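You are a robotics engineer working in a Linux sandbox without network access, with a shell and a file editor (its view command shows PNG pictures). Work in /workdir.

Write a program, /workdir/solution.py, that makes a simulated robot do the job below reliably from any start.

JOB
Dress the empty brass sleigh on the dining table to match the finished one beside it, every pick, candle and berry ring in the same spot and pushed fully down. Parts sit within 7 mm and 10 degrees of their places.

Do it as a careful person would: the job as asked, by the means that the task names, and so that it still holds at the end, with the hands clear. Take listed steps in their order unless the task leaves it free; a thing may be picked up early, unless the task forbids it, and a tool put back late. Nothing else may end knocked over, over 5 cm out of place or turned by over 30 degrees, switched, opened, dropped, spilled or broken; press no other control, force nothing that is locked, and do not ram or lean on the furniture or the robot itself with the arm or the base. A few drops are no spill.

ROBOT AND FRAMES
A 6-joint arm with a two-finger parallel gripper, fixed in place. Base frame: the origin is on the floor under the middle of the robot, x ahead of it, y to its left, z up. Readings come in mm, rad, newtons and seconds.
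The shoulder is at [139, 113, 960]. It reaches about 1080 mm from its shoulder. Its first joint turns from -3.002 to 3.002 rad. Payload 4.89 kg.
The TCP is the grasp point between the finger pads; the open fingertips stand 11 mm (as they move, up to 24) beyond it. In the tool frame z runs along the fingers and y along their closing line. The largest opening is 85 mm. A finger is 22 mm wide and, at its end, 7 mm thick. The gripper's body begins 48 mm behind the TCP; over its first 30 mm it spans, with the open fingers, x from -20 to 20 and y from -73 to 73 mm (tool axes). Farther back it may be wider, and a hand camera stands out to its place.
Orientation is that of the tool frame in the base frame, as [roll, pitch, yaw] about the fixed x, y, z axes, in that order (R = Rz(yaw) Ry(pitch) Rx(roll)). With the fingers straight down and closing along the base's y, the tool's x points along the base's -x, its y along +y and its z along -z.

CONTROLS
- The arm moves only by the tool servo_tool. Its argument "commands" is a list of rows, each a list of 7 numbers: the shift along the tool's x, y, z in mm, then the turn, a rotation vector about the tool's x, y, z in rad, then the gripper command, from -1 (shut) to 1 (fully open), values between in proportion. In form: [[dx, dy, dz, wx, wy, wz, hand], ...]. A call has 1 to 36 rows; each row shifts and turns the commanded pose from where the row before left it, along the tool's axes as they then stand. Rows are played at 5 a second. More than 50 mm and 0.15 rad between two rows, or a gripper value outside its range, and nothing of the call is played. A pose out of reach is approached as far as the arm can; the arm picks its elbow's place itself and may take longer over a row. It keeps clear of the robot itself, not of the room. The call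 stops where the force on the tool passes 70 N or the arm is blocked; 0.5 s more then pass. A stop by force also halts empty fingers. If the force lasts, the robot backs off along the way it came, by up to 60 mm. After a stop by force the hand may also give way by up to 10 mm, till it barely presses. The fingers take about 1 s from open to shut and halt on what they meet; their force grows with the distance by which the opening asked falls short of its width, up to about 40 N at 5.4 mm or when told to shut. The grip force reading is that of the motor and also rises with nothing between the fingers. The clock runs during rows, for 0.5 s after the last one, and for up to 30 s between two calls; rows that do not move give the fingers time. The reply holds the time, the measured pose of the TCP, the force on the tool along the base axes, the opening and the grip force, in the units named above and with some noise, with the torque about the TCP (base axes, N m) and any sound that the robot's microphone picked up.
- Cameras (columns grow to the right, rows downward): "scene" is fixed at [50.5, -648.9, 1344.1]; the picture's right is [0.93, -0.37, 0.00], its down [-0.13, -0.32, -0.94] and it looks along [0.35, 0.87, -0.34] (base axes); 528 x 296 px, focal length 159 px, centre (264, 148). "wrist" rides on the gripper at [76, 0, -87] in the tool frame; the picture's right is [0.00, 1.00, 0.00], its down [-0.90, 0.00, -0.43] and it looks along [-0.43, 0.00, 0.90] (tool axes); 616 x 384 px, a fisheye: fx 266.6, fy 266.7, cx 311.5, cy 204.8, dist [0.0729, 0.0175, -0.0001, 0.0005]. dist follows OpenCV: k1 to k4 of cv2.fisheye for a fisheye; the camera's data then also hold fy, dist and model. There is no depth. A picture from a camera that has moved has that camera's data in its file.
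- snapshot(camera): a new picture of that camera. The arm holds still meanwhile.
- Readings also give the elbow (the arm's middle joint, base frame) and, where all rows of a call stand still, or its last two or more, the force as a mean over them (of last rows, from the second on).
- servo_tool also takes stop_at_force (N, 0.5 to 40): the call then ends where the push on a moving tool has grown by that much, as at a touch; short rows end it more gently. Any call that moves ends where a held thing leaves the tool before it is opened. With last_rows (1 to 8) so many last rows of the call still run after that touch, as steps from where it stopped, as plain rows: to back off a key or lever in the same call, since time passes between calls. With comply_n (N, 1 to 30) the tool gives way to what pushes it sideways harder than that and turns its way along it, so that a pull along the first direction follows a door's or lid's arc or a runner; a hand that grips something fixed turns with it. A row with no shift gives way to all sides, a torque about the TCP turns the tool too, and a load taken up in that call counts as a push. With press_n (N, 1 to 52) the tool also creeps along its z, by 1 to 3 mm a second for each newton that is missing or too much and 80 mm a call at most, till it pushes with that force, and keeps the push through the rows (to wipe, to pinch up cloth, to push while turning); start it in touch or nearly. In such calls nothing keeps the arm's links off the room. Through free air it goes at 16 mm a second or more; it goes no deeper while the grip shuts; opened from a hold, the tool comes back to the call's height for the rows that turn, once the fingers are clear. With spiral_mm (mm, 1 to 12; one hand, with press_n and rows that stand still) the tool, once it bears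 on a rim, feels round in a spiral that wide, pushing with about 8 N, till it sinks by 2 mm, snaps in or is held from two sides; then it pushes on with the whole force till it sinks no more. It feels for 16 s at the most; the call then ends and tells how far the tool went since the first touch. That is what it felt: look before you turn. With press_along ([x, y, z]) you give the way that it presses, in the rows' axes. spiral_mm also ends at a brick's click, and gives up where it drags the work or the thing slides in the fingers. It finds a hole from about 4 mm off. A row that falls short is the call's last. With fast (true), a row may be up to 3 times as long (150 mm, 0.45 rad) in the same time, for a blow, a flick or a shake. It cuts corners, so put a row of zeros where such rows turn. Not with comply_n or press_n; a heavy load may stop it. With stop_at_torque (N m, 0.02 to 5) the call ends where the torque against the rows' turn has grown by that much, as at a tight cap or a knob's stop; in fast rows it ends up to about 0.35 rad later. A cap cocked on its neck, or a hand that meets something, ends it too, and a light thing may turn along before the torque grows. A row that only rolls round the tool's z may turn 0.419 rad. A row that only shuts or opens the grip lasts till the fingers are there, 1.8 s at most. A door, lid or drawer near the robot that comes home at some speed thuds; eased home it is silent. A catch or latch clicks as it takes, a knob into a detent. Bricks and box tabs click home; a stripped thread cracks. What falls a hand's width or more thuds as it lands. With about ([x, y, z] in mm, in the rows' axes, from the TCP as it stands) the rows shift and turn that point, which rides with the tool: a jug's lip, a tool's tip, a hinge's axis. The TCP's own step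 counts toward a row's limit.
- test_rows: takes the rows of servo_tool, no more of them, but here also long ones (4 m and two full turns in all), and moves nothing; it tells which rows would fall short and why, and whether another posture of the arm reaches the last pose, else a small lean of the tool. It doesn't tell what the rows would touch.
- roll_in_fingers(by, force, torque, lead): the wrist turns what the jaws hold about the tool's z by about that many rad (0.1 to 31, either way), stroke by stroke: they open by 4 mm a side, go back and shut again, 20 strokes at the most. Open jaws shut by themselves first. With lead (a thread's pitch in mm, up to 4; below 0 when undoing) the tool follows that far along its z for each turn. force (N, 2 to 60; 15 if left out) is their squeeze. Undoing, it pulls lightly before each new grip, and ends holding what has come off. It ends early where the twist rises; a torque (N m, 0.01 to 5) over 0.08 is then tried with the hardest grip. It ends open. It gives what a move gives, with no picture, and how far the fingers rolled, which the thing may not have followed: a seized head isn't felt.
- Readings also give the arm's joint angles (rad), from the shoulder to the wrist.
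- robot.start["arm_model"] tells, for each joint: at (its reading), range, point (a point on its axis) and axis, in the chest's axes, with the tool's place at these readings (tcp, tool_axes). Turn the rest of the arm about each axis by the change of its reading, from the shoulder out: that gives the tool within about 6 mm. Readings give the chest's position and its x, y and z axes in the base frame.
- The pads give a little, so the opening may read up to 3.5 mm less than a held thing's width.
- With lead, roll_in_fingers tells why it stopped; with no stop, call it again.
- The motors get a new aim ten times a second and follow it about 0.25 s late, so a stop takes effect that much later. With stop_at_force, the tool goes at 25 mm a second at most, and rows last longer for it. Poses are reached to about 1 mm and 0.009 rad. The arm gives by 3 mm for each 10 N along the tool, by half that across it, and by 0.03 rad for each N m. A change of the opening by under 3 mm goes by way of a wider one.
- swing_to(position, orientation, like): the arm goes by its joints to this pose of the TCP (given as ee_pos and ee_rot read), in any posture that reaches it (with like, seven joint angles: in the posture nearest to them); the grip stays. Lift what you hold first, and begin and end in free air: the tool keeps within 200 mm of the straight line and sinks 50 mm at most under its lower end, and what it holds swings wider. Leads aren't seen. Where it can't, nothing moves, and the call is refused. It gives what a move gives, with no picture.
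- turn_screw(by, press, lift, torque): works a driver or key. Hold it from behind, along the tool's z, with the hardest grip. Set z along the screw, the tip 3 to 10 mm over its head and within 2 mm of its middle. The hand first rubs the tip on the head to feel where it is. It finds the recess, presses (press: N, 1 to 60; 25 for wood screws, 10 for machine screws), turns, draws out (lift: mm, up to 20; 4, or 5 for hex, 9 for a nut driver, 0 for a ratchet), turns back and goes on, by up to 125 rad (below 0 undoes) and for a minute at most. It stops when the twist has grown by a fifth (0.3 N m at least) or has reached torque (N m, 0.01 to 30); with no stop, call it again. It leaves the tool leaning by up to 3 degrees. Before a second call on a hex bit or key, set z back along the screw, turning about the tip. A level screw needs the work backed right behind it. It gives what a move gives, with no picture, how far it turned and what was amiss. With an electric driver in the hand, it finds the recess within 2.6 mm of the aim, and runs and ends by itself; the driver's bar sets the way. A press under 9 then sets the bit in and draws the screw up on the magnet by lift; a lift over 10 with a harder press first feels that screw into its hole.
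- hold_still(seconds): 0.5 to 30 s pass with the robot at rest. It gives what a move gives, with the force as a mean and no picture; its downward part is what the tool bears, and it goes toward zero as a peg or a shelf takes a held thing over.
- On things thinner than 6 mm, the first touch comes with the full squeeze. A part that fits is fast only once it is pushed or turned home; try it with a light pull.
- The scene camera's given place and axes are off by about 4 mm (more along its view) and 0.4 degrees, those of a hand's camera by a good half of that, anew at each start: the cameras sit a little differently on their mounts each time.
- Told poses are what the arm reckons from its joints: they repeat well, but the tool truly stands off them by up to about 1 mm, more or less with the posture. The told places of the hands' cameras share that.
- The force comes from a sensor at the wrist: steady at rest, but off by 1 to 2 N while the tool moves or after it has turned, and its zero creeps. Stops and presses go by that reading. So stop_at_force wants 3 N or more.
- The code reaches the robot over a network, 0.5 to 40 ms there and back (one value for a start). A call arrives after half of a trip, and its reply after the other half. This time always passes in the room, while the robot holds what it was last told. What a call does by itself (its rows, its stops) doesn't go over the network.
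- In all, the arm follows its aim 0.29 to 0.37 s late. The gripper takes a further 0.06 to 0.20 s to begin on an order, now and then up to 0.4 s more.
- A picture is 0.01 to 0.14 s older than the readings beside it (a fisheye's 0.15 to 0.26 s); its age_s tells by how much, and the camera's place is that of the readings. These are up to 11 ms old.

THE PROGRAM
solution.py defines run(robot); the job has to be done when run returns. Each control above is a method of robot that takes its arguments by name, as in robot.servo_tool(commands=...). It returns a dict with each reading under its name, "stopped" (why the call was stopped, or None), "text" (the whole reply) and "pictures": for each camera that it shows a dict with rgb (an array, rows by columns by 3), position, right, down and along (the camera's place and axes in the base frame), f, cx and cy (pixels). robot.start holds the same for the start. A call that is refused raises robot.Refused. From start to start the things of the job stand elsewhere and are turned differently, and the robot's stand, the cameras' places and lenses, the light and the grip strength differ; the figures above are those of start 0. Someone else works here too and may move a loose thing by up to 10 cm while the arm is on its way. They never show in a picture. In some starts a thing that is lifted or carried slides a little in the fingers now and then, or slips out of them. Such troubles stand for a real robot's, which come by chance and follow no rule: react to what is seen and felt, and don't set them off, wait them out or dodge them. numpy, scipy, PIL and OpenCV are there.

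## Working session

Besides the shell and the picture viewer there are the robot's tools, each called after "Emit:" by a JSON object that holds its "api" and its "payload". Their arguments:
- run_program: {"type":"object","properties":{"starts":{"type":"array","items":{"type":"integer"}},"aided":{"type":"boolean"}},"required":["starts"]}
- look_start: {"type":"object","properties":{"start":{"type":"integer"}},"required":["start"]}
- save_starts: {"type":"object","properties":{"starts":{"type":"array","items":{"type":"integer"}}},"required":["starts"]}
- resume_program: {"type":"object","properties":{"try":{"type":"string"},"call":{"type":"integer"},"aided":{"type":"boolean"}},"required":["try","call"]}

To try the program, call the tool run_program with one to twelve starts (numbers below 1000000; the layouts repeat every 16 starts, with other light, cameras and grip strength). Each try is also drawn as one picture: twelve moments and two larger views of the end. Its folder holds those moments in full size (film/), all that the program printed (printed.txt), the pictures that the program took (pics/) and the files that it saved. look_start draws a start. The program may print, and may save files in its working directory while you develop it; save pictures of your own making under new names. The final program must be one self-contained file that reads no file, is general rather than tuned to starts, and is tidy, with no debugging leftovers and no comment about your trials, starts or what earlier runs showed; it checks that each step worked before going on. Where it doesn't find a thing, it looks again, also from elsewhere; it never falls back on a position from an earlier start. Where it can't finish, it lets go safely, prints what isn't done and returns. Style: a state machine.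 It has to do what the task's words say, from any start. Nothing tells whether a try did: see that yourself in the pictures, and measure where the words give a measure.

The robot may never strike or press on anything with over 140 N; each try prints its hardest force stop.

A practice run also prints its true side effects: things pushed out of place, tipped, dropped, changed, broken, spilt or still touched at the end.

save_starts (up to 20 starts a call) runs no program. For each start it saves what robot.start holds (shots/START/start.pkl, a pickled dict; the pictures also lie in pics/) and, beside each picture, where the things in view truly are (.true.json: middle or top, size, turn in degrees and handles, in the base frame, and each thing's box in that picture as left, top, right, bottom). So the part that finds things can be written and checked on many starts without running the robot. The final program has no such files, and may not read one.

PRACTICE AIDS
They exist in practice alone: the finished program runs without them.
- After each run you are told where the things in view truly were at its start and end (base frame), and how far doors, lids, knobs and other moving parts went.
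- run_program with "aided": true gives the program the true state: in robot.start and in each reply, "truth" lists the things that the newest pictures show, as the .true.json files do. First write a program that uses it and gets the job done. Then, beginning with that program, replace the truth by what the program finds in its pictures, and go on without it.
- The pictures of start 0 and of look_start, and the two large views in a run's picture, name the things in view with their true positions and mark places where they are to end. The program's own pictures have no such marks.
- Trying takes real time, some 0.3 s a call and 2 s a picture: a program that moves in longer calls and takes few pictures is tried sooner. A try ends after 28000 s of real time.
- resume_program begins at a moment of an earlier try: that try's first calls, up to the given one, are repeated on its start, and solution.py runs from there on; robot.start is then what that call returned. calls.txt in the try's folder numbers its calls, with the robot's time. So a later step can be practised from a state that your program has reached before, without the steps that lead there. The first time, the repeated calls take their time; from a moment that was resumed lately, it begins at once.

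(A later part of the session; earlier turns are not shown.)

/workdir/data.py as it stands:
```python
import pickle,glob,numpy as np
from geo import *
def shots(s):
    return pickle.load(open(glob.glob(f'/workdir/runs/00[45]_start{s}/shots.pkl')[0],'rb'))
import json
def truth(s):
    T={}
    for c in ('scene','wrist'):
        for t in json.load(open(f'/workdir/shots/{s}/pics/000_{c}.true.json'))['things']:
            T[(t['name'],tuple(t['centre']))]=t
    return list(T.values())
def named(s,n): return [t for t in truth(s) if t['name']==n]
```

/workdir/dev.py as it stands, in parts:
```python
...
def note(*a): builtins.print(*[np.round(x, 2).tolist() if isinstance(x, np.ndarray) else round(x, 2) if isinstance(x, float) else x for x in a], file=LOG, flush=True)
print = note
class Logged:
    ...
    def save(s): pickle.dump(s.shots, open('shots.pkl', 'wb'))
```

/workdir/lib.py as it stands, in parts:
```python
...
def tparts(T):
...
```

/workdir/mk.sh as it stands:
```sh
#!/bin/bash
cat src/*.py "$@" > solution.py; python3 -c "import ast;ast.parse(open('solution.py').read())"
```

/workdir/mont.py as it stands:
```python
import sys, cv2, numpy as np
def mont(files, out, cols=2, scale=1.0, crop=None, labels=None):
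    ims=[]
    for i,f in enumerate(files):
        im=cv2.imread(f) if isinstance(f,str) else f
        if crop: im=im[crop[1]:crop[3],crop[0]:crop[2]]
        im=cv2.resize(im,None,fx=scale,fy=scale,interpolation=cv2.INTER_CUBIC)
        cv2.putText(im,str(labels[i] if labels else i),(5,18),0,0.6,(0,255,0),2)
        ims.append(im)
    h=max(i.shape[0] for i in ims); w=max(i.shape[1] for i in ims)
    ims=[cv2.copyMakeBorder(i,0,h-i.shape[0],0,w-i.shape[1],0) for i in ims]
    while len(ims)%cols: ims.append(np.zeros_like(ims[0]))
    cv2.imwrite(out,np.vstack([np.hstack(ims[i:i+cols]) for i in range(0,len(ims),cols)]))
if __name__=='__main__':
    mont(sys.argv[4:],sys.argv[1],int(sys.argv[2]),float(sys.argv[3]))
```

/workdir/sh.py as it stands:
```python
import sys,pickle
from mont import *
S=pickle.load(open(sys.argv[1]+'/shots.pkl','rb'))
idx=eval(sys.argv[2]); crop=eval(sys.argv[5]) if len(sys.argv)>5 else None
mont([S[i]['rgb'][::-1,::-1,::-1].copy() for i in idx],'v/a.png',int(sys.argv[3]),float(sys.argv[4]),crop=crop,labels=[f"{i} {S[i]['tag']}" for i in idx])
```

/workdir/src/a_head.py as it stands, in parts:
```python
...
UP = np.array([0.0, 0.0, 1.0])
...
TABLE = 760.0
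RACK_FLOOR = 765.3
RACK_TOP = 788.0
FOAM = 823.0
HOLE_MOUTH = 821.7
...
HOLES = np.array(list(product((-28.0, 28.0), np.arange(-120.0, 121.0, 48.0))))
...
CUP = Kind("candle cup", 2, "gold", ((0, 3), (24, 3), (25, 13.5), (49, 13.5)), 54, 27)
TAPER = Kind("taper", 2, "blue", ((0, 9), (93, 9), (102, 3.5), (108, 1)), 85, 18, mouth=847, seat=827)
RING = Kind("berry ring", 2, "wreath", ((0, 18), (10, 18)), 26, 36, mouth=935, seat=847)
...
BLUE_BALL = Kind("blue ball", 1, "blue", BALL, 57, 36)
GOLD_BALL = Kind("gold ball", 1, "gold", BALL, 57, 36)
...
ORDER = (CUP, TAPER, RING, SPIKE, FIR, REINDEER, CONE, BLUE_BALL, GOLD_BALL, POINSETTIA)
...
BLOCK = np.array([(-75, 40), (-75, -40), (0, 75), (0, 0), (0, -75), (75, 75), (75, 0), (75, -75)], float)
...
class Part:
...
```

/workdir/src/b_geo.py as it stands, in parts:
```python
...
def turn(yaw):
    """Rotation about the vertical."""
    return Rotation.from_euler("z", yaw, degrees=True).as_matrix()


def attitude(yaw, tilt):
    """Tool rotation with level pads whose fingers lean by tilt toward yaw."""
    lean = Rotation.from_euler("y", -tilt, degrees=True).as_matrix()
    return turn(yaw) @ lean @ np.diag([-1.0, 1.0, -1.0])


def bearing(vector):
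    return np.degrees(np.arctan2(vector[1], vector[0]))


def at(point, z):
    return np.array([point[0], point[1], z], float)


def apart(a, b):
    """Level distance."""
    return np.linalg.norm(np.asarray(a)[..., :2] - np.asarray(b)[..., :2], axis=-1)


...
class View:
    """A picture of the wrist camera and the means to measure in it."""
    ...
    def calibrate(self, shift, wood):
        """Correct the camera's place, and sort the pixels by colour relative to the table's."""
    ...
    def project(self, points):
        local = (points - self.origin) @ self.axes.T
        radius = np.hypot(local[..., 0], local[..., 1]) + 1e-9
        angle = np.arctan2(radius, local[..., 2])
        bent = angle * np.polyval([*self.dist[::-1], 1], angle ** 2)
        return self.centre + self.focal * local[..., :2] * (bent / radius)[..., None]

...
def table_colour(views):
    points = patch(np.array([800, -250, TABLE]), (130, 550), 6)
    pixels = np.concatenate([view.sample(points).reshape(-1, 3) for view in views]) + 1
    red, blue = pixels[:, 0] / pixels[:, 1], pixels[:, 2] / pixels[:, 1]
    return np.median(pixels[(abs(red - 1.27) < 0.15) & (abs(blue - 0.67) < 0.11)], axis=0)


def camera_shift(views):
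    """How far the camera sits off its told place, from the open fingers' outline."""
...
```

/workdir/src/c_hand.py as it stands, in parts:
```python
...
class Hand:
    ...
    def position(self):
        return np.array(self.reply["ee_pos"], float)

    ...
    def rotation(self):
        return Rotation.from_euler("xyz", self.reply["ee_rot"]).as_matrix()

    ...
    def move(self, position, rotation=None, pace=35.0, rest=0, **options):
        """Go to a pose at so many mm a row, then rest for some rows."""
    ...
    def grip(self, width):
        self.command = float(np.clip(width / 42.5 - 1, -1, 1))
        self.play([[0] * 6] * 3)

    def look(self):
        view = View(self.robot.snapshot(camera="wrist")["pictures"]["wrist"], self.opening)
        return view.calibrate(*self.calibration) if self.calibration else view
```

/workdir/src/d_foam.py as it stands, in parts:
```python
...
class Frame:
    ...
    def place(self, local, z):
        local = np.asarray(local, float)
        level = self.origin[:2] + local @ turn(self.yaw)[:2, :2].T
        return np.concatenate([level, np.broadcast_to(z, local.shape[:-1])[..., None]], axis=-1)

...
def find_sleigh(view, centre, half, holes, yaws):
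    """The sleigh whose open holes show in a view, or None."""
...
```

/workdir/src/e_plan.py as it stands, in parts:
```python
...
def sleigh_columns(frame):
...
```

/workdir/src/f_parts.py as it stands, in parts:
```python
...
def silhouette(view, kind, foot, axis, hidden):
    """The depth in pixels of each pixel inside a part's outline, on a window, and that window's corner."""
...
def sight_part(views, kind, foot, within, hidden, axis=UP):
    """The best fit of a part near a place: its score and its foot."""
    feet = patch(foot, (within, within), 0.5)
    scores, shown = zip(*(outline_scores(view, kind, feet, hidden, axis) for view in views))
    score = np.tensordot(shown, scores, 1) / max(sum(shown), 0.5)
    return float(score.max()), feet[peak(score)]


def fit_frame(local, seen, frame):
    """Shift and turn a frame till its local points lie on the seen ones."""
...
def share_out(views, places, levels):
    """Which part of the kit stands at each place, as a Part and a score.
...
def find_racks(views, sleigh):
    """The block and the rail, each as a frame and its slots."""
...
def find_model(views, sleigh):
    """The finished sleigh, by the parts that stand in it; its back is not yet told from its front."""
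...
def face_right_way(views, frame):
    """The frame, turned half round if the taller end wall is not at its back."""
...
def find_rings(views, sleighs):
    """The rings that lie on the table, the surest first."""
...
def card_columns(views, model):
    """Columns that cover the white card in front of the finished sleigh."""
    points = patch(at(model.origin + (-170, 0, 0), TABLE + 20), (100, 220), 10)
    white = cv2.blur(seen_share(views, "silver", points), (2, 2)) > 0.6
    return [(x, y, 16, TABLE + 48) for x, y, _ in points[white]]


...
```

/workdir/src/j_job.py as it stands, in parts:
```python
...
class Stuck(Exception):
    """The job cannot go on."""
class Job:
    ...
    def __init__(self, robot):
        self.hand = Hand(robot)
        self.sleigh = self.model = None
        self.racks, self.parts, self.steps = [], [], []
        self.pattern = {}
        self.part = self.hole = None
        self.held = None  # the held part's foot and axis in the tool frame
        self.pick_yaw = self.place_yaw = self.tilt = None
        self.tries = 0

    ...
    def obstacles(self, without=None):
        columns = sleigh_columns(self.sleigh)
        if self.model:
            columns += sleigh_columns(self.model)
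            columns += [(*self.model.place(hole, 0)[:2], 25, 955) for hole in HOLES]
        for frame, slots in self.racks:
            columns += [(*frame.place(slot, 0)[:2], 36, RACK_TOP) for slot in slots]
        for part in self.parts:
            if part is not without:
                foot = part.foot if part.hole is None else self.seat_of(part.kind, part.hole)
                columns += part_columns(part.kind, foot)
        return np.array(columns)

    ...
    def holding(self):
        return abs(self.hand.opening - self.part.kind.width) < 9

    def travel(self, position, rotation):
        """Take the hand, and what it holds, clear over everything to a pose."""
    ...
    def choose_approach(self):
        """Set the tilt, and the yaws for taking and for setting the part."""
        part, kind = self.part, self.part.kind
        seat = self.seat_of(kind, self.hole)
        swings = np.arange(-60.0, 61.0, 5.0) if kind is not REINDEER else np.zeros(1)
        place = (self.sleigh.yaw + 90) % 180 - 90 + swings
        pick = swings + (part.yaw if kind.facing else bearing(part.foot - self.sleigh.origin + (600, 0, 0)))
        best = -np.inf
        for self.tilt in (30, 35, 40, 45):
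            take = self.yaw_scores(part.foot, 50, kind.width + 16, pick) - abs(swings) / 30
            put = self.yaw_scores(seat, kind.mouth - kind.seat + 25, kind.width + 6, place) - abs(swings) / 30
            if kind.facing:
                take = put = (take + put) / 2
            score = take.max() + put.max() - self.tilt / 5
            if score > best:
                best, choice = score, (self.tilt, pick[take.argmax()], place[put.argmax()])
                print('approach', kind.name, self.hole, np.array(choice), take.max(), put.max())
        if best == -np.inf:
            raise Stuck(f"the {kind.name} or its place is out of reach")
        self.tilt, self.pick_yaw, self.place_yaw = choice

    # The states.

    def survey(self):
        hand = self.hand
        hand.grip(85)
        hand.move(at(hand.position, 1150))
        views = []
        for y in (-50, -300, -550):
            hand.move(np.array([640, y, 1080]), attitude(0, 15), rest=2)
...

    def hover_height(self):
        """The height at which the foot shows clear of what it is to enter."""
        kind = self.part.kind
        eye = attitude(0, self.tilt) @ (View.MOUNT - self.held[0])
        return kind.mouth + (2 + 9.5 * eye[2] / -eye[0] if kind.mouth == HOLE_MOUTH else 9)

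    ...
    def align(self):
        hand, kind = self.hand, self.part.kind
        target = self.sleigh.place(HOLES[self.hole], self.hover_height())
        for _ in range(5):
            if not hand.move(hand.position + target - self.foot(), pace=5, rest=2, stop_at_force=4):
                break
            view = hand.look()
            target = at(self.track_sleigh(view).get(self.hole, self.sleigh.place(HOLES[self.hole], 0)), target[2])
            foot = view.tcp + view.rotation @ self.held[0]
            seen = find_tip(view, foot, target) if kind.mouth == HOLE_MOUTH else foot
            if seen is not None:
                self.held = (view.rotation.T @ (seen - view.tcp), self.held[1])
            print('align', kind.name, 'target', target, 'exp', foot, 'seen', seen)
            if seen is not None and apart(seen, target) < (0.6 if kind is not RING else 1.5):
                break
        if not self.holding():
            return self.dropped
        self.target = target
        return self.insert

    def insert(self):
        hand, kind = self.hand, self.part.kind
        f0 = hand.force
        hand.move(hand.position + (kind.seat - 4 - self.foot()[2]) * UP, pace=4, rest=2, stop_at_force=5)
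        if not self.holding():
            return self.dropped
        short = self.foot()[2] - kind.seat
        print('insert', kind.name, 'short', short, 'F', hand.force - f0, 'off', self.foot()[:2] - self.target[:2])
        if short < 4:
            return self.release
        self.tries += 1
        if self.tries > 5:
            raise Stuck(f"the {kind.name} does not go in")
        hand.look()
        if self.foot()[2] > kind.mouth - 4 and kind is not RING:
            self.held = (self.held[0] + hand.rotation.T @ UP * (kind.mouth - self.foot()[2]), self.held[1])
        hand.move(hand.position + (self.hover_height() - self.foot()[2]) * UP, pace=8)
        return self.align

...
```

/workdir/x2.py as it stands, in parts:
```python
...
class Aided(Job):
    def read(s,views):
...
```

```bash
cd /workdir && cp -r src src_v1 && python3 - <<'E'
import re
p='src/j_job.py'; s=open(p).read()
a=s.index('    # The states.'); b=s.index('    def hover_height')
s=s[:a]+'''    def look_from(self, place, yaw, tilt):
        self.hand.move(np.array(place, float), attitude(yaw, tilt), rest=2)
        return self.hand.look()

    def look_round(self, frame, stations):
        """Views from stations given as x and y from a frame's middle, height, yaw and tilt."""
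        return [self.look_from(at(frame.origin + (x, y, 0), z), yaw, tilt) for x, y, z, yaw, tilt in stations]

    # The states.

    def survey(self):
        hand = self.hand
        hand.grip(85)
        hand.move(at(hand.position, 1150))
        hand.move(np.array([600, -100, 1150]), attitude(0, 10))
        wide = [self.look_from((640, y, 1080), 0, 15) for y in (-50, -300, -550)]
        hand.calibration = camera_shift(wide), table_colour(wide)
        for view in wide:
            view.calibrate(*hand.calibration)
        sleigh = find_sleigh(wide[1], (850, -270), (260, 330), HOLES, np.arange(-25, 25.1))
        if sleigh is None:
            raise Stuck("the empty sleigh is not to be seen")
        self.sleigh, model = face_right_way(wide, sleigh), find_model(wide[1:], sleigh)
        self.racks = find_racks(wide, sleigh)
        of_model = self.look_round(model, ((-130, 0, 1000, 0, 15), (-200, 20, 940, 0, 30), (-160, 120, 980, -20, 30)))
        of_racks = self.look_round(self.racks[1][0], ((0, -70, 980, 0, 15), (0, 70, 980, 0, 20)))
        of_racks += self.look_round(self.racks[0][0], ((-30, -100, 1010, 20, 20), (-20, -20, 1010, 20, 15)))
        views = wide + of_model + of_racks
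        hand.calibration = camera_shift(views), hand.calibration[1]
        for view in views:
            view.calibrate(*hand.calibration)
        self.model = face_right_way(wide[1:] + of_model, model)
        self.card = card_columns(wide[1:] + of_model, self.model)
        levels = {k: (k.seat, 857 if k is TAPER else FOAM) for k in ORDER if k not in (CUP, RING)}
        pattern = share_out(wide[2:] + of_model, self.model.place(HOLES, 0), levels)
        for hole, (part, _) in enumerate(pattern):
            self.steps += [(kind, hole) for kind in ((CUP, TAPER, RING) if part.kind is TAPER else (part.kind,))]
        far_side = np.sign(turn(self.sleigh.yaw)[0, 0])
        self.steps.sort(key=lambda step: (-far_side * HOLES[step[1], 0], ORDER.index(step[0])))
        for (frame, slots), found in zip(self.racks, np.split(np.array(share_out(
                wide[:2] + of_racks, np.concatenate([f.place(s, 0) for f, s in self.racks]),
                {k: (RACK_FLOOR, RACK_TOP) for k in ORDER if k is not RING})), [len(BLOCK)])):
            parts = list(found[:, 0])
            yaw = fit_frame(slots, np.array([p.foot for p in parts]), frame).yaw
            self.parts += [Part(p.kind, p.foot, yaw) for p in parts]
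            print('rack', frame.origin, frame.yaw, yaw, [(p.kind.name, round(s, 2)) for p, s in found])
        print('pattern', [(p.kind.name, round(s, 2)) for p, s in pattern])
        rings = find_rings(wide[1:] + of_model + of_racks[:1], [self.sleigh, self.model])
        print('rings', rings, find_rings.scores)
        self.parts += [Part(RING, foot) for foot in rings[:RING.count]]
        return self.choose

    def choose(self):
        if not self.steps:
            return self.finish
        kind, self.hole = self.steps[0]
        free = [p for p in self.parts if p.kind is kind and p.hole is None]
        if not free:
            return self.search
        self.part = min(free, key=lambda p: p.foot[0] + p.foot[1])
        return self.locate

    def search(self):
        hand = self.hand
        self.travel(np.array([660, -300, 1040]), attitude(0, 15))
        hand.grip(85)
        views = [self.look_from((660, y, 1040), 0, 15) for y in (-300, -450, -600)]
        if self.steps[0][0] is not RING or self.searches > 3:
            raise Stuck("lost part")
        self.searches += 1
        self.parts = [p for p in self.parts if p.kind is not RING or p.hole is not None]
        rings = find_rings(views, [self.sleigh, self.model])
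        print('rings', rings, find_rings.scores)
        self.parts += [Part(RING, foot) for foot in rings[:sum(kind is RING for kind, _ in self.steps)]]
        return self.choose

    def locate(self):
        hand, part = self.hand, self.part
        for _ in range(3):
            self.choose_approach()
            self.travel(part.foot + (part.kind.grip + 45) * UP, attitude(self.pick_yaw, self.tilt))
            hand.grip(part.kind.width + 16)
            hidden = TABLE if part.kind is RING else RACK_TOP
            score, foot = sight_part([hand.look()], part.kind, part.foot, 12, hidden)
            print('sight', part.kind.name, score, part.foot, foot)
            if score < 0.2:
                return self.search
            moved, part.foot = apart(foot, part.foot), foot
            if moved < 8:
                return self.twist if abs(self.lacking_turn()) > 60 else self.grasp
        return self.search

    def lacking_turn(self):
        return (self.sleigh.yaw - self.part.yaw + 180) % 360 - 180 if self.part.kind.facing else 0

    def twist(self):
        """Turn the part in its slot, a stroke at a time, till it faces as the sleigh does."""
        hand, part = self.hand, self.part
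        tcp = part.foot + part.kind.grip * UP
        lacking = self.lacking_turn()
        stroke = np.clip(lacking, -90, 90) if abs(lacking) < 110 else np.sign(lacking) * 90
        first = (part.yaw + 45 + stroke / 2) % 90 - 45 - stroke / 2
        self.travel(tcp + 45 * UP, attitude(first, 0))
        hand.move(tcp, pace=5, rest=1, stop_at_force=5)
        hand.grip(0)
        hand.move(hand.position, attitude(first + stroke, 0), rest=1)
        hand.grip(part.kind.width + 16)
        hand.move(hand.position + 45 * UP, pace=8)
        part.yaw += stroke
        return self.locate

    def grasp(self):
        hand, part = self.hand, self.part
        tcp = part.foot + part.kind.grip * UP
        hand.move(at(tcp, hand.position[2]))
        if not hand.move(tcp, pace=5, rest=1, stop_at_force=5):
            raise Stuck("blocked")
        hand.look()
        hand.grip(0)
        if not self.holding():
            raise Stuck("nothing held")
        self.held = (hand.rotation.T @ (at(hand.position, part.foot[2]) - hand.position), hand.rotation.T @ UP)
        if not hand.move(hand.position + 32 * UP, pace=8) or not self.holding():
            return self.dropped
        return self.carry

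'''+s[b:]
s=s.replace("self.racks, self.parts, self.steps = [], [], []","self.racks, self.parts, self.steps, self.card = [], [], [], []\n        self.searches = 0")
s=s.replace("columns = sleigh_columns(self.sleigh)\n","columns = sleigh_columns(self.sleigh) + self.card\n")
s=s.replace("""        place = (self.sleigh.yaw + 90) % 180 - 90 + swings
        pick = swings + (part.yaw if kind.facing else bearing(part.foot - self.sleigh.origin + (600, 0, 0)))
""","""        place = (self.sleigh.yaw + 90) % 180 - 90 + swings
        pick = swings + ((part.yaw + 45) % 90 - 45 if kind.facing else bearing(part.foot - self.sleigh.origin + (600, 0, 0)))
""")
s=s.replace("for _ in range(5):\n            if not hand.move(hand.position + target","for _ in range(4):\n            if not hand.move(hand.position + target")
s=s.replace("(0.6 if kind is not RING else 1.5)","(1.5 if kind is not RING else 2.5)")
s=s.replace("hand.move(hand.position + (kind.seat - 4 - self.foot()[2]) * UP, pace=4, rest=2, stop_at_force=5)",
"""hand.move(hand.position + at(self.target, kind.mouth + 1) - self.foot(), pace=4, stop_at_force=5)
        hand.move(hand.position + (kind.seat - 4 - self.foot()[2]) * UP, pace=4, rest=2, stop_at_force=5)""")
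s=s.replace("if kind.mouth == HOLE_MOUTH else foot\n","if kind.mouth == HOLE_MOUTH else foot\n            if kind is TAPER:\n                print('taper foot', *sight_part([view], kind, foot, 8, 0), foot)\n")
open(p,'w').write(s)
E
cat > x3.py <<'E'
class Dev(Job):
    def dropped(s):
        note('DROPPED',s.part.kind.name); h=s.hand; h.look(); h.grip(85); p=h.position
        h.move(p+[-50,0,60],rest=5); h.look()
        for y in (-50,-300,-550): s.look_from((660,y,1060),0,15)
        note(h.robot.truth); raise Stuck('dropped')
def run(robot):
    r=Logged(robot); j=Dev(r)
    try: j.run(); builtins.print('done')
    except Exception as e:
        import traceback; note(traceback.format_exc()); builtins.print('FAILED',repr(e),j.part and j.part.kind.name,len(j.steps))
    r.save()
E
./mk.sh dev.py x3.py
```

```text
(no output)
```

Emit:
{"api": "run_program", "payload": {"starts": [9,13], "aided": true}}

```text
start 9: the program ran to its end; ended at 151 s after 119 calls; force stops 0; side effects: sl candle is still touched; picture: runs/010_start9/film.png
truly, at the start (base frame, mm): brass sleigh middle [799.0, -346.0, 822.0], turned -86.0 degrees; poinsettia pick middle [653.0, 75.0, 797.0], turned -85.0 degrees; poinsettia pick middle [660.0, -5.0, 797.0], turned -85.0 degrees; berry spike middle [726.0, 115.0, 835.0], turned -85.0 degrees; berry spike middle [739.0, -34.0, 835.0], turned -85.0 degrees; snowy fir pick middle [801.0, 122.0, 842.0], turned -85.0 degrees; short taper middle [732.0, 41.0, 819.0], turned -85.0 degrees; short taper middle [806.0, 48.0, 819.0], turned -85.0 degrees; snowy fir pick middle [814.0, -27.0, 842.0], turned -85.0 degrees; candle cup middle [662.0, -109.0, 790.0], turned -87.0 degrees; candle cup middle [666.0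, -176.0, 790.0], turned -87.0 degrees; cone pick middle [669.0, -243.0, 804.0], turned -87.0 degrees; ball pick middle [672.0, -309.0, 800.0], turned -87.0 degrees; ball pick middle [676.0, -376.0, 800.0], turned -87.0 degrees; reindeer pick middle [679.0, -445.0, 813.0], turned -87.0 degrees; berry ring middle [682.0, -577.0, 765.0], turned -83.0 degrees
truly, at the end (base frame, mm): brass sleigh middle [799.0, -346.0, 822.0], turned -86.0 degrees; poinsettia pick middle [653.0, 75.0, 797.0], turned -85.0 degrees; poinsettia pick middle [660.0, -5.0, 797.0], turned -85.0 degrees; short taper middle [824.0, -411.0, 901.0], turned -107.0 degrees; snowy fir pick middle [814.0, -27.0, 842.0], turned -85.0 degrees; candle cup middle [821.0, -270.0, 822.0], turned -102.0 degrees; candle cup middle [831.0, -413.0, 823.0], turned -89.0 degrees; cone pick middle [667.0, -238.0, 804.0], turned -87.0 degrees; ball pick middle [671.0, -305.0, 800.0], turned -87.0 degrees; ball pick middle [675.0, -372.0, 800.0], turned -87.0 degrees; reindeer pick middle [678.0, -441.0, 813.0], turned -87.0 degrees; berry ring middle [682.0, -577.0, 765.0], turned -83.0 degrees; berry ring middle [686.0, -670.0, 765.0], turned -77.0 degrees; pick rail middle [669.0, -272.0, 772.0], turned -87.0 degrees; deer figurine middle [1064.0, -324.0, 845.0], turned 118.0 degrees; finished centerpiece middle [786.0, -760.0, 856.0], turned -89.0 degrees
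FAILED Stuck('the taper does not go in') taper 14

start 13: the program ran to its end; ended at 460 s after 331 calls; force stops 0; side effects: sl candle is still touched; picture: runs/010_start13/film.png
truly, at the start (base frame, mm): brass sleigh middle [830.0, -240.0, 822.0], turned 95.0 degrees; poinsettia pick middle [668.0, 147.0, 797.0], turned -85.0 degrees; poinsettia pick middle [675.0, 68.0, 797.0], turned -85.0 degrees; berry spike middle [741.0, 188.0, 835.0], turned -85.0 degrees; berry spike middle [753.0, 39.0, 835.0], turned -85.0 degrees; snowy fir pick middle [816.0, 194.0, 842.0], turned -85.0 degrees; short taper middle [746.0, 114.0, 819.0], turned -85.0 degrees; short taper middle [821.0, 120.0, 819.0], turned -85.0 degrees; snowy fir pick middle [829.0, 45.0, 842.0], turned -85.0 degrees; candle cup middle [673.0, -42.0, 790.0], turned -85.0 degrees; candle cup middle [679.0, -108.0, 790.0], turned -85.0 degrees; cone pick middle [684.0, -175.0, 804.0], turned -85.0 degrees; ball pick middle [690.0, -242.0, 800.0], turned -85.0 degrees; ball pick middle [695.0, -309.0, 800.0], turned -85.0 degrees; reindeer pick middle [701.0, -377.0, 813.0], turned -85.0 degrees; berry ring middle [670.0, -445.0, 765.0], turned -90.0 degrees
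truly, at the end (base frame, mm): brass sleigh middle [830.0, -240.0, 822.0], turned 95.0 degrees; poinsettia pick middle [870.0, -359.0, 830.0], turned 90.0 degrees; poinsettia pick middle [856.0, -216.0, 830.0], turned 94.0 degrees; berry spike middle [742.0, 186.0, 835.0], turned -85.0 degrees; berry spike middle [756.0, 38.0, 835.0], turned -85.0 degrees; snowy fir pick middle [817.0, 193.0, 842.0], turned -85.0 degrees; short taper middle [791.0, -175.0, 901.0], turned -108.0 degrees; short taper middle [823.0, 120.0, 819.0], turned -85.0 degrees; snowy fir pick middle [829.0, 45.0, 841.0], turned -85.0 degrees; candle cup middle [810.0, -317.0, 822.0], turned -107.0 degrees; candle cup middle [795.0, -174.0, 823.0], turned -105.0 degrees; cone pick middle [860.0, -264.0, 836.0], turned -88.0 degrees; ball pick middle [865.0, -311.0, 832.0], turned -128.0 degrees; ball pick middle [851.0, -169.0, 832.0], turned -120.0 degrees; reindeer pick middle [846.0, -120.0, 845.0], turned 96.0 degrees; pick rail middle [689.0, -214.0, 772.0], turned -85.0 degrees
FAILED Stuck('the taper does not go in') taper 8
```

```bash
cd /workdir; grep -v "^  #\|^  pic\|^track" runs/010_start9/log.txt | cut -c1-260; echo; grep -v "^  #\|^  pic\|^track" runs/010_start13/log.txt | cut -c1-220
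```

```text
rack [730.44, 40.14, 765.3] 4.5 4.92 [('poinsettia', 0.61), ('poinsettia', 0.63), ('berry spike', 0.65), ('taper', 0.69), ('berry spike', 0.65), ('fir', 0.68), ('taper', 0.51), ('fir', 0.71)]
rack [670.44, -274.86, 765.3] 3.0 3.13 [('candle cup', 0.7), ('candle cup', 0.67), ('cone', 0.69), ('blue ball', 0.78), ('gold ball', 0.59), ('reindeer', 0.46)]
pattern [('reindeer', 0.46), ('gold ball', 0.58), ('poinsettia', 0.51), ('cone', 0.69), ('blue ball', 0.86), ('poinsettia', 0.56), ('fir', 0.54), ('taper', 0.68), ('berry spike', 0.61), ('berry spike', 0.65), ('taper', 0.73), ('fir', 0.66)]
rings [array([ 683.4376518 , -572.85697068,  760.        ]), array([ 688.4376518 , -665.85697068,  760.        ])] [0.44534412026405334, 0.4093397557735443]
approach candle cup 7 [30.0, 5.0, 3.99] 5.35 5.39
sight candle cup 0.82 [665.69, -171.79, 765.3] [669.69, -171.79, 765.3]
align candle cup target [831.62, -409.4, 831.68] exp [832.11, -407.96, 832.28] seen [827.49, -407.16, 832.28]
align candle cup target [831.83, -409.23, 831.68] exp [832.61, -409.24, 832.3] seen [832.16, -409.28, 832.3]
insert candle cup short 0.8 F [0.74, -2.12, -2.31] off [-0.41, -1.33]
pressed candle cup 0.3 [-0.13, -0.95, 1.71]
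approach candle cup 10 [30.0, 26.85, 4.08] 6.0 5.39
sight candle cup 0.89 [661.7, -105.09, 765.3] [664.7, -101.09, 765.3]
align candle cup target [821.31, -265.61, 831.69] exp [821.55, -264.96, 832.73] seen [817.83, -263.64, 832.73]
align candle cup target [821.75, -265.59, 831.69] exp [821.49, -264.93, 831.69] seen [821.27, -264.95, 831.69]
insert candle cup short -0.7 F [0.98, 0.13, 1.01] off [0.26, -1.27]
pressed candle cup -0.7 [-0.29, 0.43, 5.38]
approach taper 7 [30.0, 25.86, 4.09] 5.67 6.0
sight taper 0.81 [732.44, 46.14, 765.3] [736.94, 47.64, 765.3]
taper foot 0.77 [826.55, -406.87, 856.78] [832.05, -408.87, 856.78]
align taper target [831.89, -409.39, 856.0] exp [832.05, -408.87, 856.78] seen [832.05, -408.87, 856.78]
insert taper short 19.9 F [-0.17, -0.12, 0.36] off [-0.16, -0.05]
taper foot 0.77 [827.45, -407.42, 856.17] [832.95, -409.42, 856.17]
align taper target [831.53, -409.22, 856.0] exp [832.95, -409.42, 856.17] seen [832.95, -409.42, 856.17]
insert taper short 20.19 F [0.29, 0.48, 0.74] off [-0.11, 0.28]
taper foot 0.77 [826.77, -406.18, 856.19] [832.27, -408.18, 856.19]
align taper target [832.0, -409.08, 856.0] exp [832.27, -408.18, 856.19] seen [832.27, -408.18, 856.19]
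insert taper short 19.79 F [0.36, -0.58, 0.71] off [-0.08, -0.36]
taper foot 0.79 [826.98, -406.66, 856.8] [832.48, -408.66, 856.8]
align taper target [831.7, -409.13, 856.0] exp [832.48, -408.66, 856.8] seen [832.48, -408.66, 856.8]
insert taper short 20.09 F [-0.2, -0.03, 0.68] off [0.01, 0.1]
taper foot 0.79 [826.87, -406.35, 857.09] [832.37, -408.35, 857.09]
align taper target [831.78, -409.06, 856.0] exp [832.37, -408.35, 857.09] seen [832.37, -408.35, 857.09]
insert taper short 19.79 F [0.22, 0.09, 1.0] off [-0.47, 0.33]
taper foot 0.78 [826.55, -406.26, 856.88] [832.05, -408.26, 856.88]
align taper target [831.86, -409.32, 856.0] exp [832.05, -408.26, 856.88] seen [832.05, -408.26, 856.88]
insert taper short 20.19 F [0.06, 0.39, 0.81] off [0.25, -0.22]
Traceback (most recent call last):
  File "solution.py", line 988, in run
    try: j.run(); builtins.print('done')
         ~~~~~^^
  File "solution.py", line 653, in run
    state = state()
  File "solution.py", line 921, in insert
    raise Stuck(f"the {kind.name} does not go in")
<run_path>.Stuck: the taper does not go in


rack [742.62, 113.2, 765.3] 4.5 5.55 [('poinsettia', 0.49), ('poinsettia', 0.49), ('berry spike', 0.48), ('taper', 0.71), ('berry spike', 0.47), ('fir', 0.53), ('taper', 0.52), ('fir', 0.59)]
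rack [685.62, -207.8, 765.3] 4.5 4.98 [('candle cup', 0.59), ('candle cup', 0.58), ('cone', 0.59), ('blue ball', 0.74), ('gold ball', 0.55), ('reindeer', 0.41)]
pattern [('reindeer', 0.42), ('gold ball', 0.57), ('poinsettia', 0.44), ('cone', 0.68), ('blue ball', 0.88), ('poinsettia', 0.4), ('fir', 0.64), ('taper', 0.73), ('berry spike', 0.54), ('berry spike', 0.57), ('taper', 0.
rings [array([ 670.62371254, -445.79530495,  760.        ]), array([ 629.62371254, -502.29530495,  760.        ])] [0.4045473039150238, 0.3592931032180786]
approach reindeer 0 [30.0, 4.98, 5.88] 6.0 6.0
sight reindeer 0.81 [702.23, -374.78, 765.3] [702.23, -377.28, 765.3]
approach reindeer 0 [30.0, 4.98, 5.88] 6.0 6.0
sight reindeer 0.63 [702.23, -377.28, 765.3] [702.23, -377.28, 765.3]
approach reindeer 0 [30.0, 5.88, 5.88] 6.0 6.0
sight reindeer 0.8 [702.23, -377.28, 765.3] [703.73, -376.78, 765.3]
align reindeer target [846.72, -121.78, 833.29] exp [848.19, -120.72, 833.86] seen [847.51, -120.8, 833.86]
insert reindeer short -0.6 F [0.08, 0.24, 5.65] off [-0.34, 0.12]
pressed reindeer -0.7 [-0.13, 0.06, 2.36]
approach cone 3 [30.0, 8.54, 5.79] 6.0 6.0
sight cone 0.67 [684.0, -175.5, 765.3] [685.0, -176.5, 765.3]
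align cone target [860.63, -265.14, 832.31] exp [861.25, -263.68, 832.44] seen [861.2, -265.52, 832.44]
insert cone short -0.9 F [-0.54, -0.87, 1.29] off [0.18, -0.41]
pressed cone -0.9 [-0.4, -0.26, 6.66]
approach blue ball 4 [30.0, 0.04, -39.22] 6.0 2.9
sight blue ball 0.88 [691.24, -243.59, 765.3] [693.74, -245.09, 765.3]
align blue ball target [863.36, -311.89, 831.95] exp [864.03, -312.1, 832.25] seen [861.67, -309.59, 832.25]
align blue ball target [863.27, -311.84, 831.95] exp [863.75, -312.08, 832.12] seen [863.39, -311.8, 832.12]
insert blue ball short 0.6 F [0.8, -0.27, -3.17] off [0.01, -0.25]
pressed blue ball 0.8 [0.3, 0.36, 1.98]
approach gold ball 1 [30.0, -8.13, -44.03] 6.0 1.76
sight gold ball 0.61 [696.49, -310.19, 765.3] [696.99, -311.69, 765.3]
align gold ball target [849.44, -168.72, 831.97] exp [850.29, -168.87, 832.42] seen [849.0, -168.9, 832.42]
insert gold ball short -0.8 F [-0.26, -0.59, 5.74] off [-0.21, 0.66]
pressed gold ball -0.8 [0.0, 0.05, 5.77]
approach poinsettia 2 [30.0, 65.55, 65.68] 3.58 3.58
sight poinsettia 0.57 [673.99, 63.44, 765.3] [675.49, 66.44, 765.3]
approach poinsettia 2 [30.0, 65.55, 65.68] 3.58 3.58
sight poinsettia 0.56 [675.49, 66.44, 765.3] [676.49, 66.94, 765.3]
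approach poinsettia 2 [30.0, 65.68, 65.68] 3.58 3.58
sight poinsettia 0.57 [676.49, 66.94, 765.3] [676.49, 66.94, 765.3]
align poinsettia target [857.62, -215.7, 832.86] exp [858.03, -214.14, 833.71] seen [860.15, -213.84, 833.71]
align poinsettia target [857.51, -215.81, 832.86] exp [858.25, -214.94, 832.81] seen [858.16, -215.15, 832.81]
insert poinsettia short 24.19 F [0.08, -0.32, -0.03] off [-0.82, 0.36]
align poinsettia target [857.72, -215.74, 832.82] exp [858.22, -215.34, 833.75] seen [858.41, -214.93, 833.75]
insert poinsettia short -0.5 F [0.15, 0.19, 0.78] off [-0.18, -0.06]
pressed poinsettia -0.5 [-0.64, 0.31, 6.01]
approach poinsettia 5 [30.0, 15.55, 15.78] 1.42 1.42
sight poinsettia 0.55 [666.72, 141.2, 765.3] [668.22, 146.2, 765.3]
approach poinsettia 5 [30.0, 15.55, 15.78] 1.42 1.42
sight poinsettia 0.49 [668.22, 146.2, 765.3] [667.72, 144.2, 765.3]
approach poinsettia 5 [30.0, 15.78, 15.78] 1.42 1.42
sight poinsettia 0.51 [667.72, 144.2, 765.3] [667.72, 144.2, 765.3]
align poinsettia target [870.16, -360.5, 832.98] exp [871.38, -359.87, 833.36] seen [872.88, -360.15, 833.36]
align poinsettia target [870.19, -360.34, 832.98] exp [870.69, -360.13, 833.68] seen [870.69, -360.13, 833.68]
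insert poinsettia short 2.89 F [-0.15, 0.68, 0.44] off [-0.45, -0.52]
pressed poinsettia 2.79 [-0.79, 1.84, 5.56]
approach candle cup 7 [30.0, 16.72, 4.84] 6.0 5.39
sight candle cup 0.85 [679.76, -109.4, 765.3] [684.26, -109.9, 765.3]
align candle cup target [795.46, -175.11, 831.72] exp [795.22, -174.38, 831.96] seen [792.49, -177.14, 831.96]
align candle cup target [795.37, -174.98, 831.72] exp [796.03, -174.52, 832.31] seen [794.66, -174.38, 832.31]
insert candle cup short -0.73 F [1.27, -0.05, 1.26] off [1.25, 0.28]
pressed candle cup -0.73 [-0.04, 0.55, 6.13]
approach candle cup 10 [30.0, 24.44, 5.82] 6.0 5.39
sight candle cup 0.89 [673.02, -42.31, 765.3] [677.52, -45.31, 765.3]
align candle cup target [809.3, -317.99, 831.65] exp [810.83, -317.22, 831.23] seen [808.99, -319.49, 831.23]
align candle cup target [809.07, -318.12, 831.65] exp [809.3, -318.28, 832.44] seen [808.83, -318.09, 832.44]
insert candle cup short -0.71 F [1.12, -0.78, 1.78] off [1.15, 0.13]
pressed candle cup -0.81 [-0.02, -0.12, 6.31]
approach taper 7 [30.0, 29.71, 5.8] 5.83 6.0
sight taper 0.82 [746.12, 113.7, 765.3] [752.12, 113.7, 765.3]
taper foot 0.8 [795.07, -176.45, 856.31] [796.57, -173.95, 856.31]
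align taper target [795.92, -174.57, 856.0] exp [796.57, -173.95, 856.31] seen [796.57, -173.95, 856.31]
insert taper short 19.5 F [-0.82, 0.84, -0.11] off [-0.03, 0.44]
taper foot 0.79 [791.58, -177.22, 856.43] [795.58, -174.72, 856.43]
align taper target [795.9, -174.62, 856.0] exp [795.58, -174.72, 856.43] seen [795.58, -174.72, 856.43]
insert taper short 19.89 F [0.6, 0.23, 1.32] off [0.49, -0.61]
taper foot 0.79 [791.5, -177.11, 856.84] [796.5, -174.61, 856.84]
align taper target [795.81, -174.67, 856.0] exp [796.5, -174.61, 856.84] seen [796.5, -174.61, 856.84]
insert taper short 19.99 F [1.05, 0.54, 0.81] off [0.58, -0.26]
taper foot 0.79 [790.96, -176.72, 856.31] [796.46, -174.22, 856.31]
align taper target [795.68, -174.57, 856.0] exp [796.46, -174.22, 856.31] seen [796.46, -174.22, 856.31]
insert taper short 19.89 F [0.1, -0.41, 0.9] off [-0.5, 0.44]
taper foot 0.79 [791.05, -176.4, 855.7] [796.55, -173.9, 855.7]
align taper target [795.7, -174.45, 856.0] exp [796.55, -173.9, 855.7] seen [796.55, -173.9, 855.7]
insert taper short 20.39 F [0.38, -0.26, 0.51] off [-0.12, -0.48]
taper foot 0.79 [791.28, -175.85, 856.02] [796.78, -173.35, 856.02]
align taper target [796.08, -174.74, 856.0] exp [796.78, -173.35, 856.02] seen [796.78, -173.35, 856.02]
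taper foot 0.79 [791.4, -176.81, 856.14] [796.9, -174.31, 856.14]
align taper target [796.06, -174.87, 856.0] exp [796.9, -174.31, 856.14] seen [796.9, -174.31, 856.14]
insert taper short 19.69 F [-0.66, 0.26, 1.03] off [-0.37, -0.16]
Traceback (most recent call last):
  File "solution.py", line 988, in run
    try: j.run(); builtins.print('done')
         ~~~~~^^
  File "solution.py", line 653, in run
    state = state()
  File "solution.py", line 921, in insert
    raise Stuck(f"the {kind.name} does not go in")
<run_path>.Stuck: the taper does not go in
```

```bash
cd /workdir && cat >> lib.py <<'E'
def load(run):
    S=pickle.load(open(f'/workdir/runs/{run}/shots.pkl','rb')); V=[View(d,d['opening']) for d in S]
    W=[v for v,d in zip(V,S) if v.opening>83 and ('survey' in d['tag'] or 'look_' in d['tag'])][:10]
    cal=camera_shift(W),table_colour(W[:3])
    return S,V,cal
def outline(im,v,kind,foot,hidden,col,axis=UP):
    d,c=silhouette(v,kind,foot,axis,hidden); m=cv2.resize(d,None,fx=3,fy=3,interpolation=cv2.INTER_LINEAR)>-0.5
    cs,_=cv2.findContours(m.astype(np.uint8),cv2.RETR_LIST,cv2.CHAIN_APPROX_NONE); cv2.drawContours(im,cs,-1,col,1,offset=tuple(int(x) for x in c*3))
def big(v,colour=None):
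    im=v.rgb[...,::-1] if colour is None else np.dstack([v.colours[colour]*255]*2+[np.maximum(v.colours[colour]*255,(1-v.colours['free'])*120)]).astype(np.uint8)
    return cv2.resize(np.ascontiguousarray(im),None,fx=3,fy=3,interpolation=cv2.INTER_LINEAR)
def cut(im,v,pt,h=(150,200)):
    u=(v.project(pt)*3).astype(int); im=cv2.copyMakeBorder(im,300,300,300,300,0); u+=300
    return im[u[1]-h[1]:u[1]+h[1],u[0]-h[0]:u[0]+h[0]][::-1,::-1].copy()
E
cat > t15.py <<'E'
from lib import *
import sys
ims=[]
for run in sys.argv[1:]:
    S,V,cal=load(run); print(cal)
    for i,(d,v) in enumerate(zip(S,V)):
        if d['tag'].startswith('locate'):
            v.calibrate(*cal); P=tparts(d['truth']); p=min(P,key=lambda p:apart(p.foot,v.tcp)); hid=TABLE if p.kind is RING else RACK_TOP
            if p.kind is GOLD_BALL or p.kind is BLUE_BALL: p.kind=max((GOLD_BALL,BLUE_BALL),key=lambda k:sight_part([v],k,p.foot,12,hid)[0])
            sc,f=sight_part([v],p.kind,p.foot,12,hid); e=(f-p.foot)@turn(bearing(v.rotation@(-1,0,1)))
            print(run,i,p.kind.name,round(sc,2),e[:2])
            if not any(k is p.kind for k,_ in ims):
              for c in (None,p.kind.colour):
                im=big(v,c); outline(im,v,p.kind,p.foot,hid,(0,255,0)); outline(im,v,p.kind,f,hid,(255,0,255)); ims.append((p.kind,cut(im,v,p.foot+p.kind.grip*.8*UP,(130,190))))
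mont([i for _,i in ims],'v/a.png',6,.9)
E
python3 t15.py 010_start9 010_start13
```

```text
(array([-0.08, -3.07, -0.54]), array([140.07, 110.54,  70.31], dtype=float32))
010_start9 10 candle cup 0.82 [4.57 0.62]
010_start9 16 candle cup 0.9 [5.6  1.06]
010_start9 22 taper 0.8 [7.14 1.03]
(array([ 0.18,  1.94, -1.08]), array([211.54, 173.67, 113.19], dtype=float32))
010_start13 10 reindeer 0.8 [ 0.95 -0.59]
010_start13 11 reindeer 0.63 [0.09 1.  ]
010_start13 12 reindeer 0.8 [0.75 2.44]
010_start13 17 cone 0.68 [-0.27  1.56]
010_start13 22 blue ball 0.9 [ 2.5  -0.01]
010_start13 28 gold ball 0.6 [-0.07  0.49]
010_start13 33 poinsettia 0.57 [-0.87  0.7 ]
010_start13 34 poinsettia 0.55 [-0.62  1.37]
010_start13 35 poinsettia 0.56 [-0.87  0.71]
010_start13 43 poinsettia 0.57 [-1.93  0.54]
010_start13 44 poinsettia 0.49 [-1.93  0.54]
010_start13 45 poinsettia 0.52 [-1.8   1.01]
010_start13 51 candle cup 0.85 [4.26 0.28]
010_start13 57 candle cup 0.89 [3.31 1.23]
010_start13 63 taper 0.82 [5.21 1.05]
```

View /workdir/v/a.png

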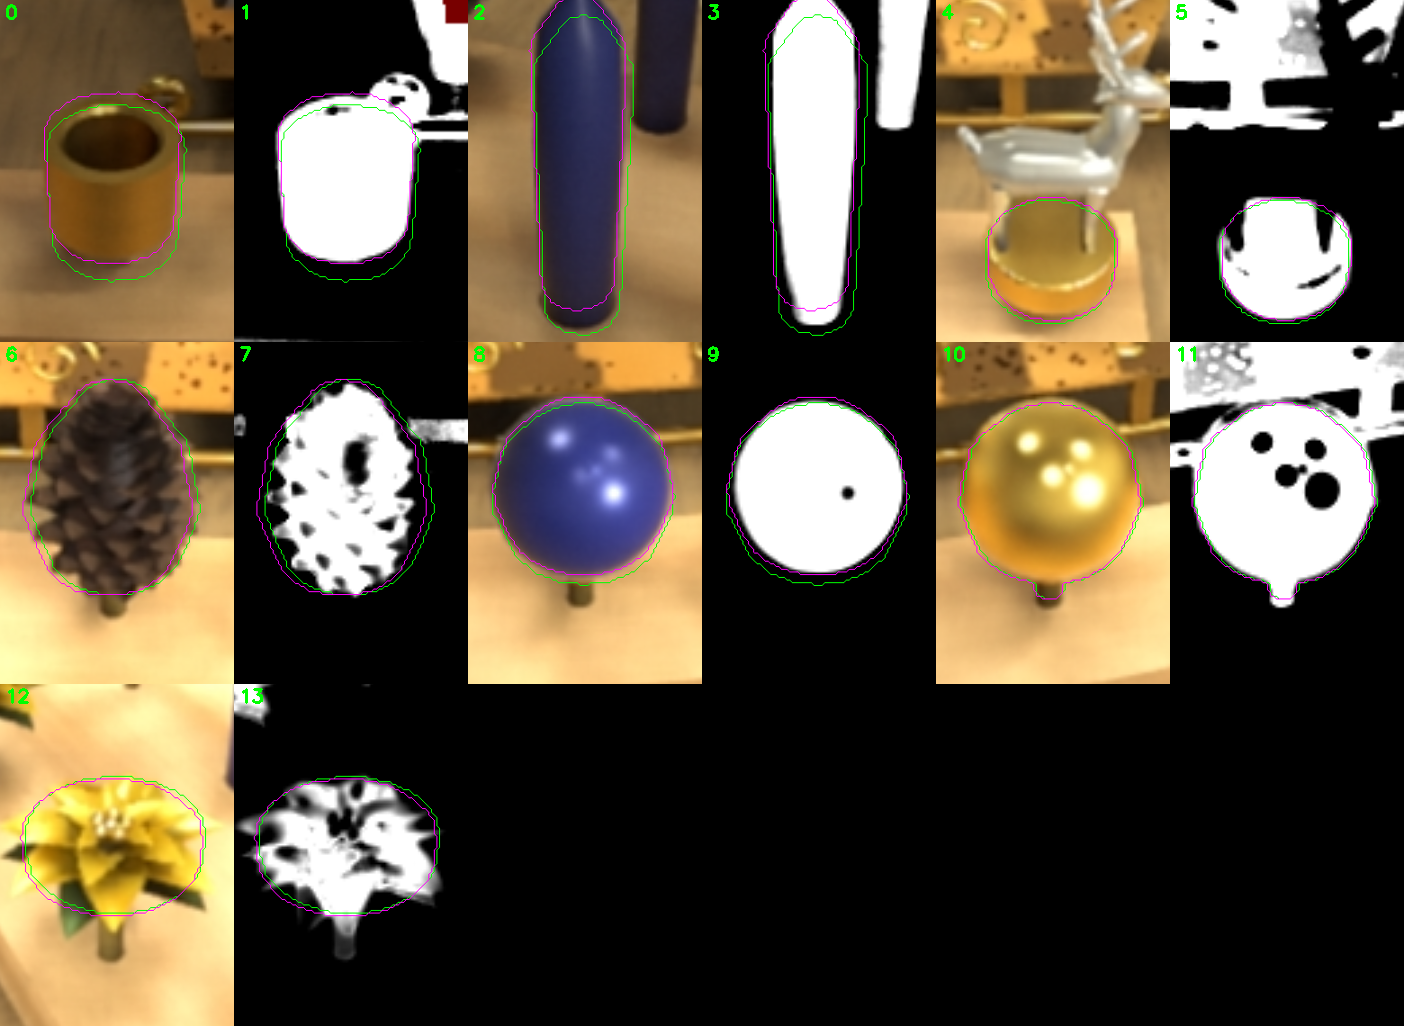

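```bash
cd /workdir && grep "pic" runs/010_start9/log.txt | sed -n 20,32p | tr '\n' ' '; python3 sh.py runs/010_start9 "[22,23,24,25,26,13]" 3 1.5 "(160,0,460,384)"
```

```text
  pic 19 align   pic 20 align   pic 21 release   pic 22 locate   pic 23 grasp   pic 24 carry   pic 25 align   pic 26 insert   pic 27 align   pic 28 insert   pic 29 align   pic 30 insert   pic 31 align 
```

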